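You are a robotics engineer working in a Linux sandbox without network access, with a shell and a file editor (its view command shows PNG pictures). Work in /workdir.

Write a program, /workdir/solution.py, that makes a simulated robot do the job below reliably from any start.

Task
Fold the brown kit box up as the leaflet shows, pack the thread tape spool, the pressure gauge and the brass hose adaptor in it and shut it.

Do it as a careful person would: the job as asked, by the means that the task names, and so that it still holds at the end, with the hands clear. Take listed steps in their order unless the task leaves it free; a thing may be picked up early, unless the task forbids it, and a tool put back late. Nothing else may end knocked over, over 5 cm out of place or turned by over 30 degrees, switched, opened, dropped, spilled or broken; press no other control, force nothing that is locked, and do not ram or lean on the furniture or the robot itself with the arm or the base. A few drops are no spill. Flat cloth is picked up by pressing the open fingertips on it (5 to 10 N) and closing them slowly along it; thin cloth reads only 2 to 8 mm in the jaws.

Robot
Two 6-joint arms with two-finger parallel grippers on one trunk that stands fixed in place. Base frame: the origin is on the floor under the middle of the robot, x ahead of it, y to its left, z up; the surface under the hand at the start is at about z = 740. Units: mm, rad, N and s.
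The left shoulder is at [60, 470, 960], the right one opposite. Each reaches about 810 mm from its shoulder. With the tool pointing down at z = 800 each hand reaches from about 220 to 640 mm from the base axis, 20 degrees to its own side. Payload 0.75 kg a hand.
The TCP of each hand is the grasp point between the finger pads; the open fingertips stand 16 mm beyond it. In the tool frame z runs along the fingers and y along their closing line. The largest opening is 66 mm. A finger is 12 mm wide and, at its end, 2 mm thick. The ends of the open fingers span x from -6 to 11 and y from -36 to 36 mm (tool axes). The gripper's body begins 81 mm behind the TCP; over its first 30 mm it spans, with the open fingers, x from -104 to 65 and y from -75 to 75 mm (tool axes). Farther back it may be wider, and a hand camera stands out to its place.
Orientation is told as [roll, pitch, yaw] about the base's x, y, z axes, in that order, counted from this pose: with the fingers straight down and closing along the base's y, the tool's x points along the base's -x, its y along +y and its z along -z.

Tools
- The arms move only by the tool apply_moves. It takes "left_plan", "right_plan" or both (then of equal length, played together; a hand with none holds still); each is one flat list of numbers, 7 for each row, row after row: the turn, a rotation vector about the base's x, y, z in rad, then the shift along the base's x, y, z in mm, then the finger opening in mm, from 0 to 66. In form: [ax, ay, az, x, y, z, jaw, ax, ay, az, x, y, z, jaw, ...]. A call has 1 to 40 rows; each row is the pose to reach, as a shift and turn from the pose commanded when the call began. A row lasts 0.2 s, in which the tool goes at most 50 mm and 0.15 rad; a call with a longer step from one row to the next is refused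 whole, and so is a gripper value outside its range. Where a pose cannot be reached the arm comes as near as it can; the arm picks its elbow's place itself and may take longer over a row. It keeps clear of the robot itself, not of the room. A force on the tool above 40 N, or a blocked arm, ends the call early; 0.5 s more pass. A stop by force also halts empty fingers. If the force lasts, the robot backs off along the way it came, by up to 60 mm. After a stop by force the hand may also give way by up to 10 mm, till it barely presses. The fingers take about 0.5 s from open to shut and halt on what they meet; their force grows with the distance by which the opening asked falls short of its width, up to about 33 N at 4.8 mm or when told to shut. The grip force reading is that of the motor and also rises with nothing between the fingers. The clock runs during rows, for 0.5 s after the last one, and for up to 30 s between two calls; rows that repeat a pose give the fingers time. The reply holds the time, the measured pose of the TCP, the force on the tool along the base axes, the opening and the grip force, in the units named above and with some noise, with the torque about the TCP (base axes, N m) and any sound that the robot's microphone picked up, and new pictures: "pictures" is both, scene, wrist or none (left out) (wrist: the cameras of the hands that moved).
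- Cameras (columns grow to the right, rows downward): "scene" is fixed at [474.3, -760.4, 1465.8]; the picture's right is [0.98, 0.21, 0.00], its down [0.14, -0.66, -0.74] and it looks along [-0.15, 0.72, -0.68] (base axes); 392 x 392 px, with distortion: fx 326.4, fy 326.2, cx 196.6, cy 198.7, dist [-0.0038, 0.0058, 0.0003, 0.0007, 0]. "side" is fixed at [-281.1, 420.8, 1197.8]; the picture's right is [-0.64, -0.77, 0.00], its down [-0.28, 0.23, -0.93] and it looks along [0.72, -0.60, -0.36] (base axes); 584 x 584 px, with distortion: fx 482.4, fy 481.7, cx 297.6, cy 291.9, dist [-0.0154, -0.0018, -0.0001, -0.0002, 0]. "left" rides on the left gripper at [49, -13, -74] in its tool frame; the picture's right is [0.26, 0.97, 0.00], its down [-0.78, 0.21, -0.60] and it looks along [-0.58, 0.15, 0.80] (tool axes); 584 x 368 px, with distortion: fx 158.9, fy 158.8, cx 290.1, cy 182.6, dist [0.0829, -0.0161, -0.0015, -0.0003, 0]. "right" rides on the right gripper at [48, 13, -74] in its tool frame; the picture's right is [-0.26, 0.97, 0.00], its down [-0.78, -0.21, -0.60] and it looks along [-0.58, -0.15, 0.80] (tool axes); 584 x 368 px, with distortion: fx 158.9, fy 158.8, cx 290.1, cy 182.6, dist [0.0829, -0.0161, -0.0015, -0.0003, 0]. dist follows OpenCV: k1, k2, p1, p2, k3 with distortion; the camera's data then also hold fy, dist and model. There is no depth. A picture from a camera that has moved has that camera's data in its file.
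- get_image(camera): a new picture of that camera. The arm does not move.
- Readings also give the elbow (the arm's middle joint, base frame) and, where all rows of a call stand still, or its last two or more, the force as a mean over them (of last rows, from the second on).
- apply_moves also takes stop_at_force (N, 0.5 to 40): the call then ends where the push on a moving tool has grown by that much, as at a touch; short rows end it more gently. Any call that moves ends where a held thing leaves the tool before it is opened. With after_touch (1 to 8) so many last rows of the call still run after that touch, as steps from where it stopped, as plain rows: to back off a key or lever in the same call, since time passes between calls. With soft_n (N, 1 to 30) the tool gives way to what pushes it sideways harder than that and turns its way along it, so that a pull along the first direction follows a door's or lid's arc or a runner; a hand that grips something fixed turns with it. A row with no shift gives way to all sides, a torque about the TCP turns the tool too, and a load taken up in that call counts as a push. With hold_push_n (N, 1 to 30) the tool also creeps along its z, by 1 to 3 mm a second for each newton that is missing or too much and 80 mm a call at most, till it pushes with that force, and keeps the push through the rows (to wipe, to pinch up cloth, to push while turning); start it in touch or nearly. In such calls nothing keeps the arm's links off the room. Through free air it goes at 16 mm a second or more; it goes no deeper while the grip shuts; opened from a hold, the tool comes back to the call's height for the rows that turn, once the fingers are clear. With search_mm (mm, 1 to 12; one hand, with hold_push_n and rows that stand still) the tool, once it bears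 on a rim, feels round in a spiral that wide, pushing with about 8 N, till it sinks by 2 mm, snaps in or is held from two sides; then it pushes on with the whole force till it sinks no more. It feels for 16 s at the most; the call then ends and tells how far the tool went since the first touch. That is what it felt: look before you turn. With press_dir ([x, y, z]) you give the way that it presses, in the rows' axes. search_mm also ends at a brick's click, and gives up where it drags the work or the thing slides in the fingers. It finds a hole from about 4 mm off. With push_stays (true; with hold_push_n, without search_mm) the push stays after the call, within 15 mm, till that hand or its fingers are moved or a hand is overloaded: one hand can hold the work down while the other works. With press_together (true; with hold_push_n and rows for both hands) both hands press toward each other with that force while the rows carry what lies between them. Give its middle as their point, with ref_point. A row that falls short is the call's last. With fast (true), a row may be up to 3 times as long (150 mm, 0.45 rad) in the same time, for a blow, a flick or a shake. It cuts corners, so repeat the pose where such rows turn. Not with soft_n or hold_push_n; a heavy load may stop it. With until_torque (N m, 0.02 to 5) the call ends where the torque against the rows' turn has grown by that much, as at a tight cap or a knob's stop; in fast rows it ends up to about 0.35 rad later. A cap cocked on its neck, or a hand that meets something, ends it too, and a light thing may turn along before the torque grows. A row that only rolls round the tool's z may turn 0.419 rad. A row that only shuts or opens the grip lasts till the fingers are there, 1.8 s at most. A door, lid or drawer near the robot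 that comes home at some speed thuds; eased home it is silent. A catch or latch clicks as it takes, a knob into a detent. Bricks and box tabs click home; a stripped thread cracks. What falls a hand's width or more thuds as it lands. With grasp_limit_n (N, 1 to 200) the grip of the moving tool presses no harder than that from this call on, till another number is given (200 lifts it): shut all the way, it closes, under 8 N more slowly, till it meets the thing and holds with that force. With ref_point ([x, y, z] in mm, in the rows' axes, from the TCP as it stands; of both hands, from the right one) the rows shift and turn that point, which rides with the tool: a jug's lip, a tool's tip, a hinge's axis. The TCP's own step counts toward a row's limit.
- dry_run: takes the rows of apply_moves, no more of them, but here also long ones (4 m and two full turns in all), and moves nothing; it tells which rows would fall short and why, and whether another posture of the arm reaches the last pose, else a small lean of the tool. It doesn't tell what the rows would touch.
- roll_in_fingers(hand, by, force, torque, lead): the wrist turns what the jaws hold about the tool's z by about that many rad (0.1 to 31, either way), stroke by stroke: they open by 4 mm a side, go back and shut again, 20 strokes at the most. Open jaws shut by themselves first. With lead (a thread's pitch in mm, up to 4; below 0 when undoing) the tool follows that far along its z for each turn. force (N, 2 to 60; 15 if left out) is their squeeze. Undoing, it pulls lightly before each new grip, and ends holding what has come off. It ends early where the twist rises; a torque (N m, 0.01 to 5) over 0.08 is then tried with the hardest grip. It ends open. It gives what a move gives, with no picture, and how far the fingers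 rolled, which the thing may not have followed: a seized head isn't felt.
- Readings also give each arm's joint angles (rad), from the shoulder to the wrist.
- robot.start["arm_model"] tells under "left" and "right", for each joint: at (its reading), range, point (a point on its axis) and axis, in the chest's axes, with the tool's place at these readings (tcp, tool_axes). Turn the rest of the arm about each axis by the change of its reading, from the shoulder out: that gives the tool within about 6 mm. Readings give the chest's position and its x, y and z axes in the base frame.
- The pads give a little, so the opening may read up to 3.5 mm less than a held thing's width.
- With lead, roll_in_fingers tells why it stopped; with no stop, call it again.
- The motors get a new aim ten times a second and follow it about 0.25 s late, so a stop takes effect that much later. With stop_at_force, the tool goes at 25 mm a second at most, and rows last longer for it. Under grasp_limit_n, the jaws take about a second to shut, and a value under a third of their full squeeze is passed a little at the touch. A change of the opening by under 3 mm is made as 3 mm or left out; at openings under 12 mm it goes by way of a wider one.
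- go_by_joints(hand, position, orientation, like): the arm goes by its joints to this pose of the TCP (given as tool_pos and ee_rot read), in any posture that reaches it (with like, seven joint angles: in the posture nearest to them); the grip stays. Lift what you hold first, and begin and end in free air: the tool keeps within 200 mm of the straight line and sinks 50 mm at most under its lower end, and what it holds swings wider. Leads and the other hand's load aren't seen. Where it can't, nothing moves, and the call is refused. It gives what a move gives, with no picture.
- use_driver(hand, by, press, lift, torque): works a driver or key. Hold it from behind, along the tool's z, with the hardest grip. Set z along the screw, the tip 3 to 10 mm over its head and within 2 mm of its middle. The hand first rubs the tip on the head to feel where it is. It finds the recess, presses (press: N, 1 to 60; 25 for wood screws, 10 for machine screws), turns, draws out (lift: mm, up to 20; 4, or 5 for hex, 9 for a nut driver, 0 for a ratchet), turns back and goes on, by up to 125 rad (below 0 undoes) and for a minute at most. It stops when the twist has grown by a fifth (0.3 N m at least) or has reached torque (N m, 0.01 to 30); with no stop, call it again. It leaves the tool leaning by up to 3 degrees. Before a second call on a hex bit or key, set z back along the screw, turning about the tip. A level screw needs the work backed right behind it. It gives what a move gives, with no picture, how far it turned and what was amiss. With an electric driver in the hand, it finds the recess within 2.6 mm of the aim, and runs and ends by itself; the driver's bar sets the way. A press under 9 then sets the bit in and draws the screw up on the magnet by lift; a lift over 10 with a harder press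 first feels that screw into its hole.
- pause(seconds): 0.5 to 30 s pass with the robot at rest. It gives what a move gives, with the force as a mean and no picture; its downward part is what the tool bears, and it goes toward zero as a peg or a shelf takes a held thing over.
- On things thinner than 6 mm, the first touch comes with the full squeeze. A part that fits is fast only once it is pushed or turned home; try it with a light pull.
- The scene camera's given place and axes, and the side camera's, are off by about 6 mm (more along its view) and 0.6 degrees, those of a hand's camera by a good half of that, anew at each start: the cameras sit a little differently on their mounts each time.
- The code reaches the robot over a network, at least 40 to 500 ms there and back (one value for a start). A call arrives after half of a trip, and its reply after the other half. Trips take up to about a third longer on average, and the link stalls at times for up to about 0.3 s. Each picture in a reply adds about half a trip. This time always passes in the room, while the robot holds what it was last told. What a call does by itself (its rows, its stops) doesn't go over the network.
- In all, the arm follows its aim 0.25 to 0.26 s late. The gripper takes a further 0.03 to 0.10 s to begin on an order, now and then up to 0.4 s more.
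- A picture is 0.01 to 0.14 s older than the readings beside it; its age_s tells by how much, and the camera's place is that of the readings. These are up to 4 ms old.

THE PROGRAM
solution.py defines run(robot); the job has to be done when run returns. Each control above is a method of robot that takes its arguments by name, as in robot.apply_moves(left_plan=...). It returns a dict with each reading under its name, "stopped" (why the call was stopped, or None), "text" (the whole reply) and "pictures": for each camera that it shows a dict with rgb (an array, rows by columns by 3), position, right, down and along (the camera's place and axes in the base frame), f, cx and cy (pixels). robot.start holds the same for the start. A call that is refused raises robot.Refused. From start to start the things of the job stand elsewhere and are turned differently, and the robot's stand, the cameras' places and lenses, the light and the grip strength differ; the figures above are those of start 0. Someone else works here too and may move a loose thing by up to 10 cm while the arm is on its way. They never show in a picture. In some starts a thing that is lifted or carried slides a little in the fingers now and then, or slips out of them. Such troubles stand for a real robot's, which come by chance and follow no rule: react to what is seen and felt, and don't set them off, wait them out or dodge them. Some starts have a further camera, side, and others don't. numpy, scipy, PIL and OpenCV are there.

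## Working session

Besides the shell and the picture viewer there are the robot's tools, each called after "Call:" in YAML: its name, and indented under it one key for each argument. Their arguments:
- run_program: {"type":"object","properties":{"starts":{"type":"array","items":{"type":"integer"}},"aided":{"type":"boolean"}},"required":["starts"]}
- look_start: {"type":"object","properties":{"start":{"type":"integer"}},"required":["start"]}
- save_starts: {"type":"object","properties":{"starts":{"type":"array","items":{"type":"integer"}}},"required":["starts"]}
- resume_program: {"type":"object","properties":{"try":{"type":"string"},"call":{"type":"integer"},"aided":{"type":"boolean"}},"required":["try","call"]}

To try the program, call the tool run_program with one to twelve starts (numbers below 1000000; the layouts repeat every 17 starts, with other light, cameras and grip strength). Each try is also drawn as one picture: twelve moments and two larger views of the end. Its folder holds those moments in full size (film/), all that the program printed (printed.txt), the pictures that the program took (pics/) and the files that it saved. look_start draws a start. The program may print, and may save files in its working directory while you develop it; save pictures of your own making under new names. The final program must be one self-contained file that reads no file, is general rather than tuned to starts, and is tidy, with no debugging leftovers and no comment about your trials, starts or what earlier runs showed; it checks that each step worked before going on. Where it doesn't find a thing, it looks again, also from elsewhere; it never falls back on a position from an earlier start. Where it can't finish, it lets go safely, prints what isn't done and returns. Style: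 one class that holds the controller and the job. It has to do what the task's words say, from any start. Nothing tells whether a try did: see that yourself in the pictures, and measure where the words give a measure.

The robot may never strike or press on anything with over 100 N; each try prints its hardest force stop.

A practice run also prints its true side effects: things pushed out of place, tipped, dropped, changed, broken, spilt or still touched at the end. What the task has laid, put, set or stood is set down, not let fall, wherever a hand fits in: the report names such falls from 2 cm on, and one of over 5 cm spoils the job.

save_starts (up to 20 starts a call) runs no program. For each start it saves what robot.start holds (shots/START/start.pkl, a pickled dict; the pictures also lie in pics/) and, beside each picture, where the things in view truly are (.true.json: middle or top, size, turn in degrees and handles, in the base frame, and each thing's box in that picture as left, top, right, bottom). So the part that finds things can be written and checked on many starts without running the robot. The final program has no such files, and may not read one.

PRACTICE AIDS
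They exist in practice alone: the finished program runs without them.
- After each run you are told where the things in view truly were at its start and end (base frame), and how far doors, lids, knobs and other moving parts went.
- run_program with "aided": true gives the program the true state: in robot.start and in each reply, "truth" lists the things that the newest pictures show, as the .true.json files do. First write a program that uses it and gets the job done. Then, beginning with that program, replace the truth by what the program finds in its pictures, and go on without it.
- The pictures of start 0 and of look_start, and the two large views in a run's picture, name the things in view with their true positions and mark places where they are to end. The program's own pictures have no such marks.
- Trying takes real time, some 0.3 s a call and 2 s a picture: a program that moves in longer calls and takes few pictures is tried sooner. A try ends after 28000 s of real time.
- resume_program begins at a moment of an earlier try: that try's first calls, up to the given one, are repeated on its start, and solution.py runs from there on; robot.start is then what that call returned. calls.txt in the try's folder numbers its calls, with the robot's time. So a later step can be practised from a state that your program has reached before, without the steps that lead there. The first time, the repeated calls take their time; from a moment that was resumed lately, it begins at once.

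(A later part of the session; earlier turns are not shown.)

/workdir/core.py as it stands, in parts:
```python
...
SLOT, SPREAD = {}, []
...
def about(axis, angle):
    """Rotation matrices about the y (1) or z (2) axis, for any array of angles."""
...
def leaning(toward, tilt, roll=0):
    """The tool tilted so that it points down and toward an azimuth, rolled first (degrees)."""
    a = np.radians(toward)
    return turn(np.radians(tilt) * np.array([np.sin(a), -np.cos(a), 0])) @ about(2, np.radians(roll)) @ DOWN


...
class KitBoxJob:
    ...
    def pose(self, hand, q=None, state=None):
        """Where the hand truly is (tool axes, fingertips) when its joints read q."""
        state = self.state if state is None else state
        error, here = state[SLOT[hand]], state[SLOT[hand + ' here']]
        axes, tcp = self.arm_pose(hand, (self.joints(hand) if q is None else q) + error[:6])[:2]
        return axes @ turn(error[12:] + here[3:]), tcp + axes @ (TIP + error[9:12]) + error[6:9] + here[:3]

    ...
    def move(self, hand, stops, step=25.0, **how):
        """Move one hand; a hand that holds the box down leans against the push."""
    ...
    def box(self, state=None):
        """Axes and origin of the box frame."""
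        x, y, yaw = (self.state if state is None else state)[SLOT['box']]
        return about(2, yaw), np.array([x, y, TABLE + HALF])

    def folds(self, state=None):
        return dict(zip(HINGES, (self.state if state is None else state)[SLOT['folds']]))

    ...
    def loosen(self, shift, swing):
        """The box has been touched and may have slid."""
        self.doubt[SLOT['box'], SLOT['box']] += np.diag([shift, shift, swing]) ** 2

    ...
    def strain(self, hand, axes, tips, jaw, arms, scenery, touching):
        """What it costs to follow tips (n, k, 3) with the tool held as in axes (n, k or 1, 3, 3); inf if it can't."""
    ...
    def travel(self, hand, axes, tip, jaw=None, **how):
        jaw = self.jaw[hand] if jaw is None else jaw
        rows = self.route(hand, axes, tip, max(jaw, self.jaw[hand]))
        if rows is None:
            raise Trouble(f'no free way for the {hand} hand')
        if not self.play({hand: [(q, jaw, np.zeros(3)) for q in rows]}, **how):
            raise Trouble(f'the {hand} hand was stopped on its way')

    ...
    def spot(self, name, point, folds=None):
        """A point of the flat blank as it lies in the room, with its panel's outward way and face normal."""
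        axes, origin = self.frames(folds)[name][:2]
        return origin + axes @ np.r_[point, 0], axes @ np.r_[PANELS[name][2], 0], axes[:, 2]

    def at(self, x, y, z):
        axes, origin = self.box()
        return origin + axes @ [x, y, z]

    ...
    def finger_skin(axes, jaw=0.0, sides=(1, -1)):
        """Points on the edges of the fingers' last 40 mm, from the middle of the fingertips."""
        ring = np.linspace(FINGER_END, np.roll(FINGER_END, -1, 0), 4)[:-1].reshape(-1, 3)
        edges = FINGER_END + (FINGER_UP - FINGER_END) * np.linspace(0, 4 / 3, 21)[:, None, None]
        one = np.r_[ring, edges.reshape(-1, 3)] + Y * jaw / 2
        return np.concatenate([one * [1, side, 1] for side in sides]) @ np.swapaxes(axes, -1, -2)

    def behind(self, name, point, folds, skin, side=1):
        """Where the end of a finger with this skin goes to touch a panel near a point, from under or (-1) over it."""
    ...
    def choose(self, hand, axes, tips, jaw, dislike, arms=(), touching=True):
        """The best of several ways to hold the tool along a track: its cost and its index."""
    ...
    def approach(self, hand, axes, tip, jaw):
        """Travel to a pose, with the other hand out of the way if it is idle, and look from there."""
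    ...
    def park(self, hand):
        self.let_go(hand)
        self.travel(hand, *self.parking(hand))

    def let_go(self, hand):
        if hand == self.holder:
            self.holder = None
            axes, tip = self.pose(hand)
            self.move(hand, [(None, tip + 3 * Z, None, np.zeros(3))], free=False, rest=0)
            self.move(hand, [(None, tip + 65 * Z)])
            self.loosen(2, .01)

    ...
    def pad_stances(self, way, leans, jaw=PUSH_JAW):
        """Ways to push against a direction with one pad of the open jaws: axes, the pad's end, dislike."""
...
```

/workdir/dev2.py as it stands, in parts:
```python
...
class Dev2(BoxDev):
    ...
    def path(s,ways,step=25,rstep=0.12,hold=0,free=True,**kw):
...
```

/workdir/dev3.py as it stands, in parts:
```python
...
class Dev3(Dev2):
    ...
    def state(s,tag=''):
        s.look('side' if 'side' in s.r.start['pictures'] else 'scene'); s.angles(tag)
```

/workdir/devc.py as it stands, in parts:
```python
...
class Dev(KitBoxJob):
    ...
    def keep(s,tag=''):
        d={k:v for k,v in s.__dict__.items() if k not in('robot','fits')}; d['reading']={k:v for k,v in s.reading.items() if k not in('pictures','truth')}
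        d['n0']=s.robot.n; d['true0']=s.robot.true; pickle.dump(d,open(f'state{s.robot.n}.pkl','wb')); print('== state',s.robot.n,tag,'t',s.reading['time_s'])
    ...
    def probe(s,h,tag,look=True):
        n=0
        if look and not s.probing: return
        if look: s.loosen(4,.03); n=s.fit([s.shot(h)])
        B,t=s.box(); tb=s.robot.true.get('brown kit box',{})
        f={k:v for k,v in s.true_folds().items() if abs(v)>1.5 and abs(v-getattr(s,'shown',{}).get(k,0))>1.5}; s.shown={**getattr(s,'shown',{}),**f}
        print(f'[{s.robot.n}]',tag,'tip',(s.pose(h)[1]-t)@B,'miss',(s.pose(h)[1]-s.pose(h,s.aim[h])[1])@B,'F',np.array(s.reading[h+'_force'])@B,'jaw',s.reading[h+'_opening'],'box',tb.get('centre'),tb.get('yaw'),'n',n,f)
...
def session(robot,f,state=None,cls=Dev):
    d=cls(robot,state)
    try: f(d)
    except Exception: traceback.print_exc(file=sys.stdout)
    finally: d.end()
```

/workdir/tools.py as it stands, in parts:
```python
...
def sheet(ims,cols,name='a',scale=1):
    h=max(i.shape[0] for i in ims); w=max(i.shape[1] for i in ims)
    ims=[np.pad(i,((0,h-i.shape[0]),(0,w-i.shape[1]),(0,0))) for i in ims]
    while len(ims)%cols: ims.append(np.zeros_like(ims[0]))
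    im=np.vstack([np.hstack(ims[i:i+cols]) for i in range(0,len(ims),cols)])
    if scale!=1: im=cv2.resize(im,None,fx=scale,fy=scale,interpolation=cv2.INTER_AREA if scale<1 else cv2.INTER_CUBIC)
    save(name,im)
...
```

```bash
cd /workdir; cat > solution.py <<'E'
import sys; sys.path.insert(0,'/workdir')
from devc import *
def wall_grips(d,ys,leans):
    B=d.box()[0]; out=[]
    for g in (1,-1):
        for y in ys:
            for lean in leans:
                for flip in (1,-1):
                    z=np.array([0,np.sin(np.radians(lean)),-np.cos(np.radians(lean))]); 
                    out.append((B@np.c_[np.cross(X*flip,z),X*flip,z],d.at(g*81.5,y,36),(g,y,lean,flip)))
    return out
def chain(total):
    lid=max(total-88,min(total/9,9)); return {'back':total-lid,'lid':lid}
def job(d):
    d.park('left'); d.let_go('right')
    goal=np.array([410,0,0.]); now=d.state[SLOT['box']].copy()
    G=wall_grips(d,(-5,),(45,)); A=np.array([g[0] for g in G]); T=np.array([g[1] for g in G])
    sw=about(2,goal[2]-now[2]); o=d.box()[1]; T2=(T-o)@sw.T+np.r_[goal[:2],o[2]]
    axes=np.stack([A,A,sw@A],1); tips=np.stack([T+Z*45,T,T2],1)
    cost=d.strain('right',axes,tips,24,(),np.zeros((0,4)),True); i=cost.argmin(); print(cost,G[i][2])
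    d.approach('right',A[i],T[i]+Z*50,34)
    G=wall_grips(d,(-5,),(45,)); a,t,_=G[i]
    d.move('right',[(a,t)],12); d.move('right',[(None,None,12),(None,None,0),(),()],free=False); d.probe('right','pinched')
    now=d.state[SLOT['box']].copy(); sw=about(2,goal[2]-now[2]); o=d.box()[1]
    d.move('right',[(sw@a,(t-o)@sw.T+np.r_[goal[:2],o[2]])],14,free=False)
    d.state[SLOT['box']]=goal; d.loosen(4,.05); d.probe('right','moved')
    d.move('right',[(None,None,None,-8*Z)],free=False); d.holder='right'; d.probe('right','holding'); d.keep()
    B=d.box()[0]; best=None
    for roll in range(0,360,45):
      for tw in (-90,-70,-50):
        ax=np.array([B@leaning(tw,l,roll) for l in (42,42,40,25)])
        tp=np.array([d.at(0,250,2),d.spot('lid',(0,235),chain(50))[0],d.spot('lid',(0,228),chain(100))[0],d.spot('lid',(0,228),chain(180))[0]])
        c=d.strain('left',ax[None],tp[None],0,(),np.zeros((0,4)),True)[0]+((tw+90)/30)**2
        if best is None or c<best[0]: best=c,tw,roll
    print(best); _,tw,roll=best
    ax=lambda l: d.box()[0]@leaning(tw,l,roll)
    h='left'; a=ax(42); skin=d.finger_skin(a); way=d.box()[0][:,1]
    d.approach(h,a,d.at(0,262,40),0); way=d.box()[0][:,1]
    def root(total):
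        p,out,face=d.spot('lid',(0,242),chain(total)); return p+face*5+out*3,out,face
    st=[(None,root(0)[0]+way*10),(None,root(0)[0]),(None,None,None,-5*way)]
    for t in range(5,56,5):
        p,out,face=root(t); st.append((None,p,None,-5*out+face*1.6))
    d.move(h,st[:1]); d.move(h,st[1:],9,free=False); d.probe(h,'lifted')
    d.move(h,[(None,p+out*12,None,np.zeros(3)),(None,d.at(0,240,110)),(None,d.at(0,255,40))],14); d.probe(h,'rest'); d.keep()
    def push(totals):
        st=[]
        for t in totals:
            a=ax(np.interp(t,(90,180),(42,22))); face=d.spot('lid',(0,228),chain(t))[2]
            st.append((a,d.behind('lid',(0,226),chain(t),d.finger_skin(a)),None,face*np.interp(t,(90,110),(1.8,2.6))))
        return st
    d.move(h,push(range(20,91,10)),12,free=False); d.probe(h,'up')
    d.move(h,push(range(100,131,10)),12,free=False); d.probe(h,'130'); d.keep()
    r='right'; a,t=d.pose(r); d.holder=None
    d.move(r,[(None,None,None,np.zeros(3)),(None,None,30),(),(),(None,t+Z*30-way*20),(None,t+Z*60-way*120)],15); d.probe(h,'free')
    for ts in ((140,150,155),(160,165,170),(175,180)):
        d.move(h,push(ts),6,free=False); d.probe(h,str(ts[-1]))
    d.move(h,[(None,None,None,-12*Z),(),()],free=False); d.probe(h,'pressed'); d.keep()
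    d.move(h,[(None,None,None,np.zeros(3)),(None,d.pose(h)[1]+Z*30)],5,free=False); d.probe(h,'off')
def run(robot): session(robot,job,'/workdir/runs/042_start2/state260.pkl')
E
```

```text
(no output)
```

Call:
resume_program:
  try: "042_start2"
  call: 260
  aided: true

```text
start 2: the program ran to its end; ended at 681 s after 33 calls; force stops 0; side effects: none; picture: runs/043_start2/film.png
truly, at the start (base frame, mm): brown kit box middle [425.0, 62.0, 741.0], turned 22.0 degrees; thread tape spool middle [266.0, -309.0, 749.0], turned 54.0 degrees; brown kit box inside top [425.0, 64.0, 743.0], turned 22.0 degrees; pressure gauge middle [513.0, -219.0, 750.0], turned -68.0 degrees; brass hose adaptor middle [422.0, -228.0, 751.0], turned -55.0 degrees; brown kit box left back ear middle [291.0, 106.0, 741.0], turned to 0.0 degrees (shut 90.0, open 0.0); brown kit box left side middle [326.0, 21.0, 741.0], turned to -0.0 degrees (shut 90.0, open 0.0); brown kit box left lid wing middle [267.0, 194.0, 741.0], turned to 0.0 degrees (shut 90.0, open 0.0); brown kit box back wall middle [390.0, 148.0, 741.0], turned to -0.0 degrees (shut 90.0, open 0.0); brown kit box left front ear middle [362.0, -64.0, 741.0], turned to -0.0 degrees (shut 90.0, open 0.0); brown kit box lid middle [357.0, 228.0, 741.0], turned to -0.0 degrees (shut 90.0, open 0.0); brown kit box front wall middle [460.0, -23.0, 741.0], turned to -0.0 degrees (shut 90.0, open 0.0); brown kit box inner wall middle [482.0, -76.0, 741.0], turned to -0.0 degrees (shut 90.0, open 0.0); brown kit box wall top middle [471.0, -50.0, 741.0], turned to -0.0 degrees (shut 90.0, open 0.0); brown kit box lid flap middle [326.0, 304.0, 741.0], turned to 0.0 degrees (shut 90.0, open 0.0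); brown kit box right back ear middle [489.0, 188.0, 741.0], turned to 0.0 degrees (shut 90.0, open 0.0)
truly, at the end (base frame, mm): brown kit box middle [408.0, -7.0, 742.0], turned 0.0 degrees; thread tape spool middle [266.0, -309.0, 749.0], turned 54.0 degrees; brown kit box inside top [408.0, -5.0, 743.0], turned 0.0 degrees; pressure gauge middle [513.0, -219.0, 750.0], turned -68.0 degrees; brass hose adaptor middle [381.0, -292.0, 751.0], turned -47.0 degrees; brown kit box wall top middle [407.0, -70.0, 793.0], turned to 79.5 degrees (shut 90.0, open 0.0); brown kit box inner wall middle [407.0, -66.0, 769.0], turned to 99.6 degrees (shut 90.0, open 0.0); brown kit box front wall middle [407.0, -73.0, 767.0], turned to 89.5 degrees (shut 90.0, open 0.0); brown kit box left side middle [326.0, -6.0, 767.0], turned to 89.8 degrees (shut 90.0, open 0.0); brown kit box right side middle [489.0, -7.0, 767.0], turned to 90.1 degrees (shut 90.0, open 0.0); brown kit box left back ear middle [355.0, 59.0, 767.0], turned to 86.5 degrees (shut 90.0, open 0.0); brown kit box right back ear middle [461.0, 58.0, 767.0], turned to 86.1 degrees (shut 90.0, open 0.0); brown kit box back wall middle [408.0, 86.0, 742.0], turned to -0.1 degrees (shut 90.0, open 0.0); brown kit box lid middle [409.0, 173.0, 741.0], turned to 0.1 degrees (shut 90.0, open 0.0); brown kit box left lid wing middle [336.0, 176.0, 760.0], turned to 100.5 degrees (shut 90.0, open 0.0); brown kit box right lid wing middle [485.0, 175.0, 760.0], turned to 94.8 degrees (shut 90.0, open 0.0)
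truly, parts that move: brown kit box left back ear turns from 90 (shut) to 0 (open) degrees: 0 at the start, 0 to 86.5 on the way, 86.5 at the end; brown kit box left side turns from 90 (shut) to 0 (open) degrees: -0 at the start, -0 to 89.9 on the way, 89.8 at the end; brown kit box left lid wing turns from 90 (shut) to 0 (open) degrees: 0 at the start, 0 to 100.6 on the way, 100.5 at the end; brown kit box back wall turns from 90 (shut) to 0 (open) degrees: -0 at the start, -0.2 to -0 on the way, -0.1 at the end; brown kit box left front ear turns from 90 (shut) to 0 (open) degrees: -0 at the start, -0 to 89.6 on the way, 89.6 at the end; brown kit box lid turns from 90 (shut) to 0 (open) degrees: -0 at the start, -0 to 0.1 on the way, 0.1 at the end; brown kit box front wall turns from 90 (shut) to 0 (open) degrees: -0 at the start, -0 to 89.5 on the way, 89.5 at the end; brown kit box inner wall turns from 90 (shut) to 0 (open) degrees: -0 at the start, -0 to 99.6 on the way, 99.6 at the end
```

```bash
cd /workdir; cat $(ls -d runs/* | tail -1)/out.txt
```

```text
[inf inf 0.4 0.8] (-1, -5, 45, 1)
[267] pinched tip [-80.1  -5.2  34.7] miss [ 0.  -0.4 -1.6] F [2.1 0.1 2.7] jaw 2.0 box [444.0, -70.0, 742.0] 20.0 n 38 {}
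[269] moved tip [-80.   -5.3  35.8] miss [ 1.   1.6 -0.5] F [ 1.4  1.1 -2.7] jaw 2.0 box [411.0, -5.0, 742.0] 0.0 n 40 {}
[271] holding tip [-80.2  -5.5  35.4] miss [-0.   0.5 -1. ] F [1.8 2.2 2.6] jaw 2.0 box [410.0, -7.0, 741.0] -1.0 n 36 {}
== state 271  t 638.7
(np.float64(0.17902504261642815), -90, 45)
[275] lifted tip [ -8.5 158.9 140.8] miss [-7.6 -6.8 -3.3] F [ 0.4  1.3 -4.5] jaw 0.0 box [409.0, -7.0, 741.0] -1.0 n 164 {}
[277] rest tip [  0.2 259.8  39.2] miss [-1.2  0.6 -1.7] F [ 1.  -0.9  2.8] jaw 0.0 box [409.0, -7.0, 741.0] -1.0 n 74 {}
== state 277  t 654.5
[279] up tip [ -4.2  73.9 156.7] miss [-4.2 -2.9 -0.5] F [-5.7  4.5  0. ] jaw 0.0 box [408.0, -7.0, 741.0] 0.0 n 133 {}
[281] 130 tip [ -7.8   0.7 134.9] miss [-7.  -2.4 -1. ] F [-5.2  7.1 -0.3] jaw 0.0 box [408.0, -7.0, 741.0] 0.0 n 124 {}
== state 281  t 663.1
[283] free tip [ -7.5  -0.2 134.4] miss [-6.5 -3.1 -1.3] F [-3.9  5.9  0. ] jaw 0.0 box [408.0, -7.0, 742.0] 0.0 n 166 {}
[285] 155 tip [ -4.7 -27.   96.1] miss [-4.6  0.9 -2.9] F [-6.5  8.2  0.9] jaw 0.0 box [408.0, -7.0, 742.0] 0.0 n 148 {}
[287] 170 tip [ -1.5 -34.1  68.7] miss [-1.4  3.  -3.9] F [-7.7  9.   0.1] jaw 0.0 box [408.0, -7.0, 742.0] 0.0 n 140 {}
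[289] 180 tip [ -1.3 -36.8  51.4] miss [-1.5  3.1 -2.6] F [-6.5  9.5  1.7] jaw 0.0 box [408.0, -7.0, 742.0] 0.0 n 134 {}
[291] pressed tip [ -5.  -30.3  35.5] miss [ -5.3   9.2 -18.8] F [-1.2  2.1  2.3] jaw 0.0 box [408.0, -7.0, 742.0] 0.0 n 108 {}
== state 291  t 677.5
[293] off tip [ -6.4 -30.9  65. ] miss [-1.5 -0.1 -0.3] F [  7.6 -10.5  -2.7] jaw 0.0 box [408.0, -7.0, 742.0] 0.0 n 143 {}
```

```bash
cd /workdir; ls runs/043_start2/pics runs/043_start2/film; python3 - <<'E'
from tools import *
import glob
f=sorted(glob.glob('runs/043_start2/pics/*left.png'))
sheet([cv2.imread(x)[...,::-1] for x in f[:4]],2); print(f[:4])
E
```

```text
runs/043_start2/film:
00_572s.png
01_572s.png
02_606s.png
03_606s.png
04_606s.png
05_639s.png
06_639s.png
07_673s.png
08_673s.png
09_673s.png
10_681s.png
11_681s.png

runs/043_start2/pics:
318_left.json
318_left.png
322_right.json
322_right.png
325_right.json
325_right.png
327_right.json
327_right.png
330_right.json
330_right.png
331_left.json
331_left.png
334_left.json
334_left.png
336_left.json
336_left.png
338_left.json
338_left.png
340_left.json
340_left.png
342_left.json
342_left.png
344_left.json
344_left.png
347_left.json
347_left.png
349_left.json
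349_left.png
351_left.json
351_left.png
353_left.json
353_left.png
['runs/043_start2/pics/318_left.png', 'runs/043_start2/pics/331_left.png', 'runs/043_start2/pics/334_left.png', 'runs/043_start2/pics/336_left.png']
```

View /workdir/v/a.png

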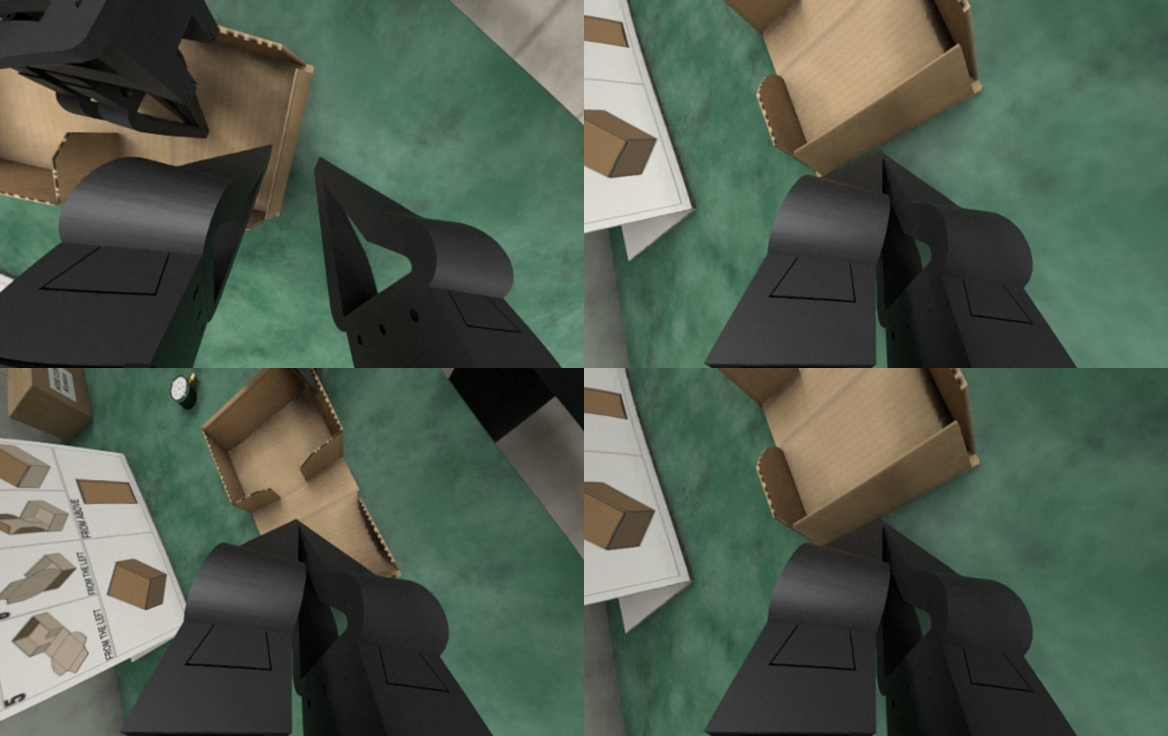

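```bash
cd /workdir; python3 - <<'E'
s=open('solution.py').read()
a=s.index("    d.park('left')"); b=s.index("    B=d.box()[0]; best=None")
s=s[:a]+s[b:]
s=s.replace("return p+face*5+out*3,out,face","return p+face*3+out*2,out,face").replace("(None,None,None,-5*way)]","(None,None,None,-11*way),()]").replace("-5*out+face*1.6","-out*np.interp(t,(10,40),(11,7))+face*1.6")
s=s.replace("042_start2/state260","043_start2/state271")
s=s.replace("d.move(h,st[:1]); d.move(h,st[1:],9,free=False); d.probe(h,'lifted')","d.move(h,st[:1]); d.move(h,st[1:4],5,free=False); d.probe(h,'strut'); d.move(h,st[4:],9,free=False); d.probe(h,'lifted')\n    if d.folds()['back']<20: return")
open('solution.py','w').write(s)
E
```

```text
(no output)
```

Call:
resume_program:
  try: "043_start2"
  call: 271
  aided: true

```text
start 2: the program ran to its end; ended at 653 s after 6 calls; force stops 0; side effects: kit box left side is still touched; picture: runs/044_start2/film.png
truly, at the start (base frame, mm): brown kit box middle [425.0, 62.0, 741.0], turned 22.0 degrees; thread tape spool middle [266.0, -309.0, 749.0], turned 54.0 degrees; brown kit box inside top [425.0, 64.0, 743.0], turned 22.0 degrees; pressure gauge middle [513.0, -219.0, 750.0], turned -68.0 degrees; brass hose adaptor middle [422.0, -228.0, 751.0], turned -55.0 degrees; brown kit box left back ear middle [291.0, 106.0, 741.0], turned to 0.0 degrees (shut 90.0, open 0.0); brown kit box left side middle [326.0, 21.0, 741.0], turned to -0.0 degrees (shut 90.0, open 0.0); brown kit box left lid wing middle [267.0, 194.0, 741.0], turned to 0.0 degrees (shut 90.0, open 0.0); brown kit box back wall middle [390.0, 148.0, 741.0], turned to -0.0 degrees (shut 90.0, open 0.0); brown kit box left front ear middle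 [362.0, -64.0, 741.0], turned to -0.0 degrees (shut 90.0, open 0.0); brown kit box lid middle [357.0, 228.0, 741.0], turned to -0.0 degrees (shut 90.0, open 0.0); brown kit box front wall middle [460.0, -23.0, 741.0], turned to -0.0 degrees (shut 90.0, open 0.0); brown kit box inner wall middle [482.0, -76.0, 741.0], turned to -0.0 degrees (shut 90.0, open 0.0); brown kit box wall top middle [471.0, -50.0, 741.0], turned to -0.0 degrees (shut 90.0, open 0.0); brown kit box lid flap middle [326.0, 304.0, 741.0], turned to 0.0 degrees (shut 90.0, open 0.0); brown kit box right back ear middle [489.0, 188.0, 741.0], turned to 0.0 degrees (shut 90.0, open 0.0)
truly, at the end (base frame, mm): brown kit box middle [402.0, -2.0, 742.0], turned 0.0 degrees; thread tape spool middle [266.0, -309.0, 749.0], turned 54.0 degrees; brown kit box inside top [402.0, 0.0, 743.0], turned 0.0 degrees; pressure gauge middle [513.0, -219.0, 750.0], turned -68.0 degrees; brass hose adaptor middle [381.0, -292.0, 751.0], turned -47.0 degrees; brown kit box left side middle [321.0, -2.0, 767.0], turned to 89.9 degrees (shut 90.0, open 0.0); brown kit box left back ear middle [349.0, 63.0, 767.0], turned to 86.5 degrees (shut 90.0, open 0.0); brown kit box inner wall middle [402.0, -62.0, 769.0], turned to 99.6 degrees (shut 90.0, open 0.0); brown kit box wall top middle [402.0, -65.0, 793.0], turned to 79.5 degrees (shut 90.0, open 0.0); brown kit box front wall middle [402.0, -69.0, 767.0], turned to 89.5 degrees (shut 90.0, open 0.0); brown kit box right front ear middle [454.0, -65.0, 767.0], turned to 89.6 degrees (shut 90.0, open 0.0); brown kit box back wall middle [402.0, 90.0, 742.0], turned to -0.1 degrees (shut 90.0, open 0.0); brown kit box lid flap middle [402.0, 234.0, 762.0],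 turned to 103.2 degrees (shut 90.0, open 0.0); brown kit box lid middle [402.0, 177.0, 742.0], turned to 0.1 degrees (shut 90.0, open 0.0); brown kit box left lid wing middle [329.0, 180.0, 760.0], turned to 100.5 degrees (shut 90.0, open 0.0); brown kit box right lid wing middle [478.0, 180.0, 760.0], turned to 94.8 degrees (shut 90.0, open 0.0)
truly, parts that move: brown kit box left back ear turns from 90 (shut) to 0 (open) degrees: 0 at the start, 0 to 86.5 on the way, 86.5 at the end; brown kit box left side turns from 90 (shut) to 0 (open) degrees: -0 at the start, -0 to 89.9 on the way, 89.9 at the end; brown kit box left lid wing turns from 90 (shut) to 0 (open) degrees: 0 at the start, 0 to 100.6 on the way, 100.5 at the end; brown kit box back wall turns from 90 (shut) to 0 (open) degrees: -0 at the start, -0.2 to 0.2 on the way, -0.1 at the end; brown kit box left front ear turns from 90 (shut) to 0 (open) degrees: -0 at the start, -0 to -0 on the way, -0 at the end; brown kit box lid turns from 90 (shut) to 0 (open) degrees: -0 at the start, -0 to 0.1 on the way, 0.1 at the end; brown kit box front wall turns from 90 (shut) to 0 (open) degrees: -0 at the start, -0 to 89.5 on the way, 89.5 at the end; brown kit box inner wall turns from 90 (shut) to 0 (open) degrees: -0 at the start, -0 to 99.6 on the way, 99.6 at the end
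```

```bash
cd /workdir; cat $(ls -d runs/* | tail -1)/out.txt
```

```text
(np.float64(0.17902504261642815), -90, 45)
[275] strut tip [ -2.1 233.9   5.3] miss [  0.1 -10.2   1.9] F [-1.8  6.2  3.2] jaw 0.0 box [408.0, -7.0, 742.0] -2.0 n 74 {'flap': 138.5}
[277] lifted tip [ -1.5 154.9 138. ] miss [-10.3  -7.8  -4.1] F [ 1.2  0.8 -4.2] jaw 0.0 box [402.0, -2.0, 742.0] 0.0 n 131 {'flap': 103.2}
```

```bash
cd /workdir; python3 - <<'E'
s=open('solution.py').read()
a=s.index("    d.approach(h,a,d.at(0,262,40),0)"); b=s.index("    def push(")
s=s[:a]+'''    A,E,D=d.pad_stances(way,(13,),66)
    tr=np.array([d.at(0,250,0),d.spot('lid',(0,242),chain(45))[0]])
    c,i=d.choose(h,A,tr-E[:,None],66,D); print(c,i); a,end=A[i],E[i]
    d.approach(h,a,d.at(0,252,30)-end,66); way=d.box()[0][:,1]
    o=d.at(0,248,-HALF)-end
    st=[(None,o,None,-4*Z),(None,o-6*way,None,-3*Z),(None,None,None,-9*way-3*Z),()]
    for t in [2,4,7]+list(range(10,51,5)):
        p,out,face=d.spot('lid',(0,242),chain(t)); st.append((None,p-face*HALF-end,None,-out*np.interp(t,(10,40),(9,6))+face*1.6))
    d.move(h,[(None,o+7*Z)]); d.move(h,st[:4],4,free=False); d.probe(h,'strut'); d.move(h,st[4:],8,free=False); d.probe(h,'lifted')
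    if d.folds()['back']<20: return
    d.move(h,[(None,p+out*15-end,None,np.zeros(3)),(None,d.at(0,215,190)-end)],14); d.probe(h,'rest')
    d.travel(h,ax(42),d.at(0,255,35),0); d.keep()
'''+s[b:]
open('solution.py','w').write(s)
E
```

```text
(no output)
```

Call:
resume_program:
  try: "043_start2"
  call: 271
  aided: true

```text
start 2: the program ran to its end; ended at 683 s after 25 calls; force stops 0; side effects: none; picture: runs/045_start2/film.png
truly, at the start (base frame, mm): brown kit box middle [425.0, 62.0, 741.0], turned 22.0 degrees; thread tape spool middle [266.0, -309.0, 749.0], turned 54.0 degrees; brown kit box inside top [425.0, 64.0, 743.0], turned 22.0 degrees; pressure gauge middle [513.0, -219.0, 750.0], turned -68.0 degrees; brass hose adaptor middle [422.0, -228.0, 751.0], turned -55.0 degrees; brown kit box left back ear middle [291.0, 106.0, 741.0], turned to 0.0 degrees (shut 90.0, open 0.0); brown kit box left side middle [326.0, 21.0, 741.0], turned to -0.0 degrees (shut 90.0, open 0.0); brown kit box left lid wing middle [267.0, 194.0, 741.0], turned to 0.0 degrees (shut 90.0, open 0.0); brown kit box back wall middle [390.0, 148.0, 741.0], turned to -0.0 degrees (shut 90.0, open 0.0); brown kit box left front ear middle [362.0, -64.0, 741.0], turned to -0.0 degrees (shut 90.0, open 0.0); brown kit box lid middle [357.0, 228.0, 741.0], turned to -0.0 degrees (shut 90.0, open 0.0); brown kit box front wall middle [460.0, -23.0, 741.0], turned to -0.0 degrees (shut 90.0, open 0.0); brown kit box inner wall middle [482.0, -76.0, 741.0], turned to -0.0 degrees (shut 90.0, open 0.0); brown kit box wall top middle [471.0, -50.0, 741.0], turned to -0.0 degrees (shut 90.0, open 0.0); brown kit box lid flap middle [326.0, 304.0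, 741.0], turned to 0.0 degrees (shut 90.0, open 0.0); brown kit box right back ear middle [489.0, 188.0, 741.0], turned to 0.0 degrees (shut 90.0, open 0.0)
truly, at the end (base frame, mm): brown kit box middle [406.0, -6.0, 741.0], turned -1.0 degrees; thread tape spool middle [266.0, -309.0, 749.0], turned 54.0 degrees; brown kit box inside top [406.0, -5.0, 743.0], turned -1.0 degrees; pressure gauge middle [513.0, -219.0, 750.0], turned -68.0 degrees; brass hose adaptor middle [381.0, -292.0, 751.0], turned -47.0 degrees; brown kit box wall top middle [406.0, -70.0, 793.0], turned to 79.5 degrees (shut 90.0, open 0.0); brown kit box inner wall middle [406.0, -66.0, 769.0], turned to 99.6 degrees (shut 90.0, open 0.0); brown kit box front wall middle [406.0, -73.0, 767.0], turned to 89.5 degrees (shut 90.0, open 0.0); brown kit box left side middle [325.0, -5.0, 767.0], turned to 90.0 degrees (shut 90.0, open 0.0); brown kit box right side middle [488.0, -7.0, 767.0], turned to 90.1 degrees (shut 90.0, open 0.0); brown kit box left back ear middle [354.0, 59.0, 767.0], turned to 86.5 degrees (shut 90.0, open 0.0); brown kit box right back ear middle [460.0, 58.0, 767.0], turned to 86.3 degrees (shut 90.0, open 0.0); brown kit box back wall middle [407.0, 85.0, 747.0], turned to 12.6 degrees (shut 90.0, open 0.0); brown kit box lid middle [408.0, 170.0, 766.0], turned to 0.1 degrees (shut 90.0, open 0.0); brown kit box left lid wing middle [334.0, 170.0, 785.0], turned to 100.5 degrees (shut 90.0, open 0.0); brown kit box right lid wing middle [483.0, 168.0, 785.0], turned to 94.7 degrees (shut 90.0, open 0.0)
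truly, parts that move: brown kit box left back ear turns from 90 (shut) to 0 (open) degrees: 0 at the start, 0 to 86.5 on the way, 86.5 at the end; brown kit box left side turns from 90 (shut) to 0 (open) degrees: -0 at the start, -0 to 90.1 on the way, 90 at the end; brown kit box left lid wing turns from 90 (shut) to 0 (open) degrees: 0 at the start, 0 to 100.5 on the way, 100.5 at the end; brown kit box back wall turns from 90 (shut) to 0 (open) degrees: -0 at the start, -0 to 38.1 on the way, 12.6 at the end; brown kit box left front ear turns from 90 (shut) to 0 (open) degrees: -0 at the start, -0 to -0 on the way, -0 at the end; brown kit box lid turns from 90 (shut) to 0 (open) degrees: -0 at the start, -2.1 to 14.7 on the way, 0.1 at the end; brown kit box front wall turns from 90 (shut) to 0 (open) degrees: -0 at the start, -0 to 89.5 on the way, 89.5 at the end; brown kit box inner wall turns from 90 (shut) to 0 (open) degrees: -0 at the start, -0 to 99.6 on the way, 99.6 at the end
```

```bash
cd /workdir; cat $(ls -d runs/* | tail -1)/out.txt
```

```text
(np.float64(0.17902504261642815), -90, 45)
0.2980107628010663 8
[275] strut tip [  0.7 208.    5.2] miss [-2.9 -2.8 -1.6] F [-4.9 10.6  4.2] jaw 66.0 box [410.0, -7.0, 741.0] -1.0 n 34 {}
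[277] lifted tip [ -0.7 147.6 134.7] miss [-4.6 -3.9 -2.7] F [-4.9  7.6  0.9] jaw 66.0 box [408.0, -7.0, 741.0] -1.0 n 96 {'back': 38.1, 'lid': 14.7}
[279] rest tip [  3.6 179.7 198.3] miss [-0.4  0.7  0.6] F [ 0.8 -0.2 -3.3] jaw 66.0 box [407.0, -6.0, 742.0] -1.0 n 202 {'back': 9.5}
== state 280  t 656.9
[282] up tip [  1.5  78.8 157.2] miss [-4.4 -3.5 -1.8] F [-6.1  4.7  0.3] jaw 0.0 box [406.0, -7.0, 741.0] -1.0 n 150 {'back': 13.1}
[284] 130 tip [ -7.5  -0.1 131.5] miss [-7.1 -2.9 -4.1] F [-6.8  7.   0.1] jaw 0.0 box [406.0, -7.0, 741.0] -1.0 n 129 {}
== state 284  t 665.5
[286] free tip [ -7.4  -1.6 131.5] miss [-6.6 -3.9 -3.5] F [-5.8  6.  -1. ] jaw 0.0 box [406.0, -6.0, 741.0] -1.0 n 173 {}
[288] 155 tip [ -3.6 -27.   94.5] miss [-3.6  1.1 -4.1] F [-5.6  8.2  0.2] jaw 0.0 box [406.0, -6.0, 741.0] -1.0 n 147 {}
[290] 170 tip [ -2.2 -35.7  68.3] miss [-2.1  1.8 -3.7] F [-6.8  9.8  1. ] jaw 0.0 box [406.0, -6.0, 741.0] -1.0 n 139 {}
[292] 180 tip [ -2.6 -37.1  51.5] miss [-2.5  2.3 -2.7] F [-7.1  8.9  1.4] jaw 0.0 box [406.0, -6.0, 741.0] -1.0 n 129 {}
[294] pressed tip [ -5.3 -31.6  35.5] miss [ -5.2   7.6 -18.9] F [ 2.2 -0.7  2.2] jaw 0.0 box [406.0, -6.0, 741.0] -1.0 n 104 {}
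== state 294  t 679.9
[296] off tip [ -7.7 -33.   62.9] miss [-2.6 -0.8 -2.3] F [  8.  -10.7  -2.2] jaw 0.0 box [406.0, -6.0, 741.0] -1.0 n 132 {}
```

```bash
cd /workdir; python3 - <<'E'
s=open('solution.py').read()
a=s.index("    A,E,D=d.pad_stances"); b=s.index("    def push(")
s=s[:a]+"    d.move(h,[(None,d.at(0,255,8))])\n"+s[b:]
s=s.replace("043_start2/state271","045_start2/state280").replace("push(range(20,91,10)),12,free=False); d.probe(h,'up')","push(range(10,91,10)),12,free=False); d.probe(h,'up')\n    if d.folds()['back']<40: return")
s=s.replace("min(total/9,9)","min(total*.28,17)").replace("d.behind('lid',(0,226)","d.behind('lid',(0,np.interp(t,(10,40),(234,224)))")
open('solution.py','w').write(s)
E
```

```text
(no output)
```

Call:
resume_program:
  try: "045_start2"
  call: 280
  aided: true

```text
start 2: the program ran to its end; ended at 685 s after 17 calls; force stops 0; side effects: none; picture: runs/046_start2/film.png
truly, at the start (base frame, mm): brown kit box middle [425.0, 62.0, 741.0], turned 22.0 degrees; thread tape spool middle [266.0, -309.0, 749.0], turned 54.0 degrees; brown kit box inside top [425.0, 64.0, 743.0], turned 22.0 degrees; pressure gauge middle [513.0, -219.0, 750.0], turned -68.0 degrees; brass hose adaptor middle [422.0, -228.0, 751.0], turned -55.0 degrees; brown kit box left back ear middle [291.0, 106.0, 741.0], turned to 0.0 degrees (shut 90.0, open 0.0); brown kit box left side middle [326.0, 21.0, 741.0], turned to -0.0 degrees (shut 90.0, open 0.0); brown kit box left lid wing middle [267.0, 194.0, 741.0], turned to 0.0 degrees (shut 90.0, open 0.0); brown kit box back wall middle [390.0, 148.0, 741.0], turned to -0.0 degrees (shut 90.0, open 0.0); brown kit box left front ear middle [362.0, -64.0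, 741.0], turned to -0.0 degrees (shut 90.0, open 0.0); brown kit box lid middle [357.0, 228.0, 741.0], turned to -0.0 degrees (shut 90.0, open 0.0); brown kit box front wall middle [460.0, -23.0, 741.0], turned to -0.0 degrees (shut 90.0, open 0.0); brown kit box inner wall middle [482.0, -76.0, 741.0], turned to -0.0 degrees (shut 90.0, open 0.0); brown kit box wall top middle [471.0, -50.0, 741.0], turned to -0.0 degrees (shut 90.0, open 0.0); brown kit box lid flap middle [326.0, 304.0, 741.0], turned to 0.0 degrees (shut 90.0, open 0.0); brown kit box right back ear middle [489.0, 188.0, 741.0], turned to 0.0 degrees (shut 90.0, open 0.0)
truly, at the end (base frame, mm): brown kit box middle [436.0, -163.0, 741.0], turned 24.0 degrees; thread tape spool middle [266.0, -309.0, 749.0], turned 54.0 degrees; brown kit box inside top [435.0, -161.0, 743.0], turned 24.0 degrees; pressure gauge middle [517.0, -224.0, 750.0], turned -76.0 degrees; brass hose adaptor middle [381.0, -292.0, 751.0], turned -47.0 degrees; brown kit box lid middle [395.0, -69.0, 840.0], turned to 43.3 degrees (shut 90.0, open 0.0); brown kit box left lid wing middle [335.0, -115.0, 843.0], turned to 100.5 degrees (shut 90.0, open 0.0); brown kit box right lid wing middle [472.0, -56.0, 843.0], turned to 94.6 degrees (shut 90.0, open 0.0); brown kit box back wall middle [402.0, -86.0, 760.0], turned to 46.0 degrees (shut 90.0, open 0.0); brown kit box lid flap middle [403.0, -87.0, 897.0], turned to 103.0 degrees (shut 90.0, open 0.0); brown kit box right back ear middle [459.0, -82.0, 767.0], turned to 86.9 degrees (shut 90.0, open 0.0); brown kit box left back ear middle [362.0, -125.0, 767.0], turned to 86.9 degrees (shut 90.0, open 0.0); brown kit box left side middle [361.0, -195.0, 767.0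], turned to 90.0 degrees (shut 90.0, open 0.0); brown kit box right side middle [511.0, -130.0, 767.0], turned to 90.0 degrees (shut 90.0, open 0.0); brown kit box wall top middle [461.0, -221.0, 793.0], turned to 79.5 degrees (shut 90.0, open 0.0); brown kit box inner wall middle [460.0, -218.0, 769.0], turned to 99.5 degrees (shut 90.0, open 0.0)
truly, parts that move: brown kit box left back ear turns from 90 (shut) to 0 (open) degrees: 0 at the start, 0 to 90 on the way, 86.9 at the end; brown kit box left side turns from 90 (shut) to 0 (open) degrees: -0 at the start, -0 to 90.1 on the way, 90 at the end; brown kit box left lid wing turns from 90 (shut) to 0 (open) degrees: 0 at the start, 0 to 100.5 on the way, 100.5 at the end; brown kit box back wall turns from 90 (shut) to 0 (open) degrees: -0 at the start, -0 to 90.5 on the way, 46 at the end; brown kit box left front ear turns from 90 (shut) to 0 (open) degrees: -0 at the start, -0 to -0 on the way, -0 at the end; brown kit box lid turns from 90 (shut) to 0 (open) degrees: -0 at the start, -2.1 to 81.9 on the way, 43.3 at the end; brown kit box front wall turns from 90 (shut) to 0 (open) degrees: -0 at the start, -0 to 89.5 on the way, 89.5 at the end; brown kit box inner wall turns from 90 (shut) to 0 (open) degrees: -0 at the start, -0 to 99.6 on the way, 99.5 at the end
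```

```bash
cd /workdir; cat $(ls -d runs/* | tail -1)/out.txt
```

```text
(np.float64(0.01462920804014579), -90, 45)
[283] up tip [  0.8  91.7 156.1] miss [-3.7 -0.1 -0.8] F [-5.8  5.2  0.8] jaw 0.0 box [406.0, -8.0, 741.0] -1.0 n 96 {'back': 75.3, 'lid': 10.6, 'back ear+': 88.8, 'back ear-': 88.8}
[285] 130 tip [ -4.6   3.8 132.6] miss [-3.   0.3 -1. ] F [-5.7  6.2  0.5] jaw 0.0 box [406.0, -8.0, 741.0] -1.0 n 163 {'back': 90.5, 'lid': 38.1}
== state 285  t 667.2
[287] free tip [ -5.6  16.9 132.7] miss [-4.8 -1.1 -1.1] F [-4.6  5.3  2. ] jaw 0.0 box [405.0, -23.0, 741.0] 0.0 n 113 {'lid': 31.9}
[289] 155 tip [ -3.6 -25.7  94.2] miss [-3.7  1.6 -3.2] F [-6.2  9.8  1.3] jaw 0.0 box [415.0, -145.0, 742.0] 9.0 n 0 {'back': 65.8, 'lid': 20.5}
[291] 170 tip [ -2.1 -35.4  73.2] miss [-2.1  0.6  1.6] F [-7.2  9.6  3.3] jaw 0.0 box [414.0, -148.0, 741.0] 10.0 n 1 {'lid': 24.3}
[293] 180 tip [ -1.4 -39.4  60.1] miss [-1.4 -1.5  6.2] F [-3.6  4.   5.5] jaw 0.0 box [431.0, -160.0, 742.0] 20.0 n 2 {'back': 45.8, 'lid': 54.6, 'back ear+': 86.9, 'back ear-': 87.0}
[295] pressed tip [ -4.3 -34.3  42. ] miss [ -4.3   3.7 -11.9] F [-2.2  4.2  5.7] jaw 0.0 box [435.0, -162.0, 749.0] 23.0 n 1 {'back': 29.0, 'lid': 81.9}
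== state 295  t 682.0
[297] off tip [ -7.1 -33.4  70.5] miss [-2.8  0.9 -1.4] F [  8.3 -10.8  -2.2] jaw 0.0 box [436.0, -163.0, 741.0] 24.0 n 0 {'back': 46.0, 'lid': 43.3}
```

```bash
cd /workdir
python3 - <<'E'
s=open('solution.py').read()
s=s.replace("    d.move(h,[(None,d.at(0,255,8))])\n",'''    r='right'; a0,t=d.pose(r); d.holder=None
    d.move(r,[(None,None,None,np.zeros(3)),(None,None,30),(),(),(None,t+Z*50)],15)
    B=d.box()[0]; A=np.array([B@leaning(90,l,ro) for l in (45,) for ro in (0,180)]); print([a[:,1] for a in A])
    c,i=d.choose(r,A,[d.at(-20,-66,53),d.at(-20,-75,90)],8,np.zeros(2)); print(c,i)
    d.approach(r,A[i],d.at(-20,-80,90),8)
    d.move(r,[(None,d.at(-20,-68,62))]); d.move(r,[(None,d.at(-20,-65.5,51)),(None,None,None,-14*Z)],4,free=False); d.holder=r; d.probe(r,'strip')
    d.move(h,[(None,d.at(0,255,8))])
''')
a=s.index("    r='right'; a,t=d.pose(r); d.holder=None"); b=s.index("    for ts in (")
s=s[:a]+s[b:]
s=s.replace("d.probe(h,'off')","d.probe(h,'off'); d.let_go(r); d.probe(r,'free')")
open('solution.py','w').write(s)
E
```

```text
(no output)
```

Call:
resume_program:
  try: "045_start2"
  call: 280
  aided: true

```text
start 2: the program ran to its end; ended at 694 s after 23 calls; force stops 0; side effects: kit box lid is still touched; picture: runs/047_start2/film.png
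truly, at the start (base frame, mm): brown kit box middle [425.0, 62.0, 741.0], turned 22.0 degrees; thread tape spool middle [266.0, -309.0, 749.0], turned 54.0 degrees; brown kit box inside top [425.0, 64.0, 743.0], turned 22.0 degrees; pressure gauge middle [513.0, -219.0, 750.0], turned -68.0 degrees; brass hose adaptor middle [422.0, -228.0, 751.0], turned -55.0 degrees; brown kit box left back ear middle [291.0, 106.0, 741.0], turned to 0.0 degrees (shut 90.0, open 0.0); brown kit box left side middle [326.0, 21.0, 741.0], turned to -0.0 degrees (shut 90.0, open 0.0); brown kit box left lid wing middle [267.0, 194.0, 741.0], turned to 0.0 degrees (shut 90.0, open 0.0); brown kit box back wall middle [390.0, 148.0, 741.0], turned to -0.0 degrees (shut 90.0, open 0.0); brown kit box left front ear middle [362.0, -64.0, 741.0], turned to -0.0 degrees (shut 90.0, open 0.0); brown kit box lid middle [357.0, 228.0, 741.0], turned to -0.0 degrees (shut 90.0, open 0.0); brown kit box front wall middle [460.0, -23.0, 741.0], turned to -0.0 degrees (shut 90.0, open 0.0); brown kit box inner wall middle [482.0, -76.0, 741.0], turned to -0.0 degrees (shut 90.0, open 0.0); brown kit box wall top middle [471.0, -50.0, 741.0], turned to -0.0 degrees (shut 90.0, open 0.0); brown kit box lid flap middle [326.0, 304.0, 741.0], turned to 0.0 degrees (shut 90.0, open 0.0); brown kit box right back ear middle [489.0, 188.0, 741.0], turned to 0.0 degrees (shut 90.0, open 0.0)
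truly, at the end (base frame, mm): brown kit box middle [407.0, -6.0, 741.0], turned -1.0 degrees; thread tape spool middle [266.0, -309.0, 749.0], turned 54.0 degrees; pressure gauge middle [513.0, -219.0, 750.0], turned -68.0 degrees; brass hose adaptor middle [381.0, -292.0, 751.0], turned -47.0 degrees; brown kit box lid flap middle [406.0, -56.0, 797.0], turned to 102.8 degrees (shut 90.0, open 0.0); brown kit box lid middle [407.0, 4.0, 805.0], turned to 81.3 degrees (shut 90.0, open 0.0); brown kit box wall top middle [406.0, -69.0, 793.0], turned to 79.6 degrees (shut 90.0, open 0.0); brown kit box inner wall middle [406.0, -65.0, 769.0], turned to 99.4 degrees (shut 90.0, open 0.0); brown kit box front wall middle [406.0, -73.0, 767.0], turned to 89.5 degrees (shut 90.0, open 0.0); brown kit box left lid wing middle [334.0, -2.0, 788.0], turned to 100.4 degrees (shut 90.0, open 0.0); brown kit box right lid wing middle [483.0, -5.0, 788.0], turned to 94.7 degrees (shut 90.0, open 0.0); brown kit box left side middle [326.0, -4.0, 767.0], turned to 90.0 degrees (shut 90.0, open 0.0); brown kit box right side middle [488.0, -7.0, 767.0], turned to 90.0 degrees (shut 90.0, open 0.0); brown kit box back wall middle [408.0, 62.0, 767.0], turned to 86.5 degrees (shut 90.0, open 0.0); brown kit box left back ear middle [355.0, 59.0, 767.0], turned to 89.4 degrees (shut 90.0, open 0.0); brown kit box right back ear middle [461.0, 57.0, 767.0], turned to 89.4 degrees (shut 90.0, open 0.0)
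truly, parts that move: brown kit box left back ear turns from 90 (shut) to 0 (open) degrees: 0 at the start, 0 to 90 on the way, 89.4 at the end; brown kit box left side turns from 90 (shut) to 0 (open) degrees: -0 at the start, -0 to 90 on the way, 90 at the end; brown kit box left lid wing turns from 90 (shut) to 0 (open) degrees: 0 at the start, 0 to 100.5 on the way, 100.4 at the end; brown kit box back wall turns from 90 (shut) to 0 (open) degrees: -0 at the start, -0 to 90.5 on the way, 86.5 at the end; brown kit box left front ear turns from 90 (shut) to 0 (open) degrees: -0 at the start, -0 to -0 on the way, -0 at the end; brown kit box lid turns from 90 (shut) to 0 (open) degrees: -0 at the start, -2.1 to 93.3 on the way, 81.3 at the end; brown kit box front wall turns from 90 (shut) to 0 (open) degrees: -0 at the start, -0 to 90.5 on the way, 89.5 at the end; brown kit box inner wall turns from 90 (shut) to 0 (open) degrees: -0 at the start, -0 to 99.6 on the way, 99.4 at the end
```

```bash
cd /workdir; cat $(ls -d runs/* | tail -1)/out.txt
```

```text
(np.float64(0.01462920804014579), -90, 45)
[array([0. , 0.7, 0.7]), array([-0. , -0.7, -0.7])]
0.25932972796777026 0
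[285] strip tip [-19.7 -64.6  48.8] miss [ 1.  -0.2 -2.5] F [-0.5 -2.1 14.3] jaw 9.6 box [407.0, -6.0, 741.0] -1.0 n 72 {'lid': -2.1}
[288] up tip [ -1.3  89.3 156.8] miss [-3.5 -0.8 -0.8] F [-5.9  4.9  1.1] jaw 0.0 box [407.0, -6.0, 742.0] -1.0 n 119 {'back': 76.7, 'lid': 10.6, 'back ear-': 88.8}
[290] 130 tip [ -4.9   1.4 132.4] miss [-4.  -0.6 -1.3] F [-5.7  7.3  0.4] jaw 0.0 box [407.0, -6.0, 741.0] -1.0 n 179 {'back': 90.5, 'lid': 39.2}
== state 290  t 677.9
[292] 155 tip [ -4.7 -26.5  94. ] miss [-4.3 -0.1 -2.4] F [-6.4  8.6  2.3] jaw 0.0 box [407.0, -6.0, 741.0] -1.0 n 142 {'lid': 64.8}
[294] 170 tip [ -3.4 -35.2  68.6] miss [-3.5  0.9 -3. ] F [-7.3  8.9  2.2] jaw 0.0 box [407.0, -6.0, 741.0] -1.0 n 122 {'lid': 80.3}
[296] 180 tip [ -3.4 -36.7  52. ] miss [-3.1  1.4 -1.6] F [-7.6  7.8  2.5] jaw 0.0 box [407.0, -6.0, 741.0] -1.0 n 120 {'lid': 89.6}
[298] pressed tip [ -4.1 -35.5  45.1] miss [-3.5  2.4 -8.5] F [-2.   3.2  9.9] jaw 0.0 box [407.0, -6.0, 741.0] -1.0 n 112 {'lid': 93.3}
== state 298  t 687.8
[300] off tip [ -4.9 -35.   73.7] miss [-1.2  0.5 -1.6] F [  9.7 -10.5  -2.7] jaw 0.0 box [407.0, -6.0, 741.0] -1.0 n 127 {'back': 86.5, 'lid': 81.5}
[303] free tip [-18.8 -64.5 112.9] miss [-0.5 -0.  -0.5] F [-0.7 -0.2 -4.1] jaw 8.0 box [407.0, -6.0, 741.0] -1.0 n 84 {'back ear+': 89.4}
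```

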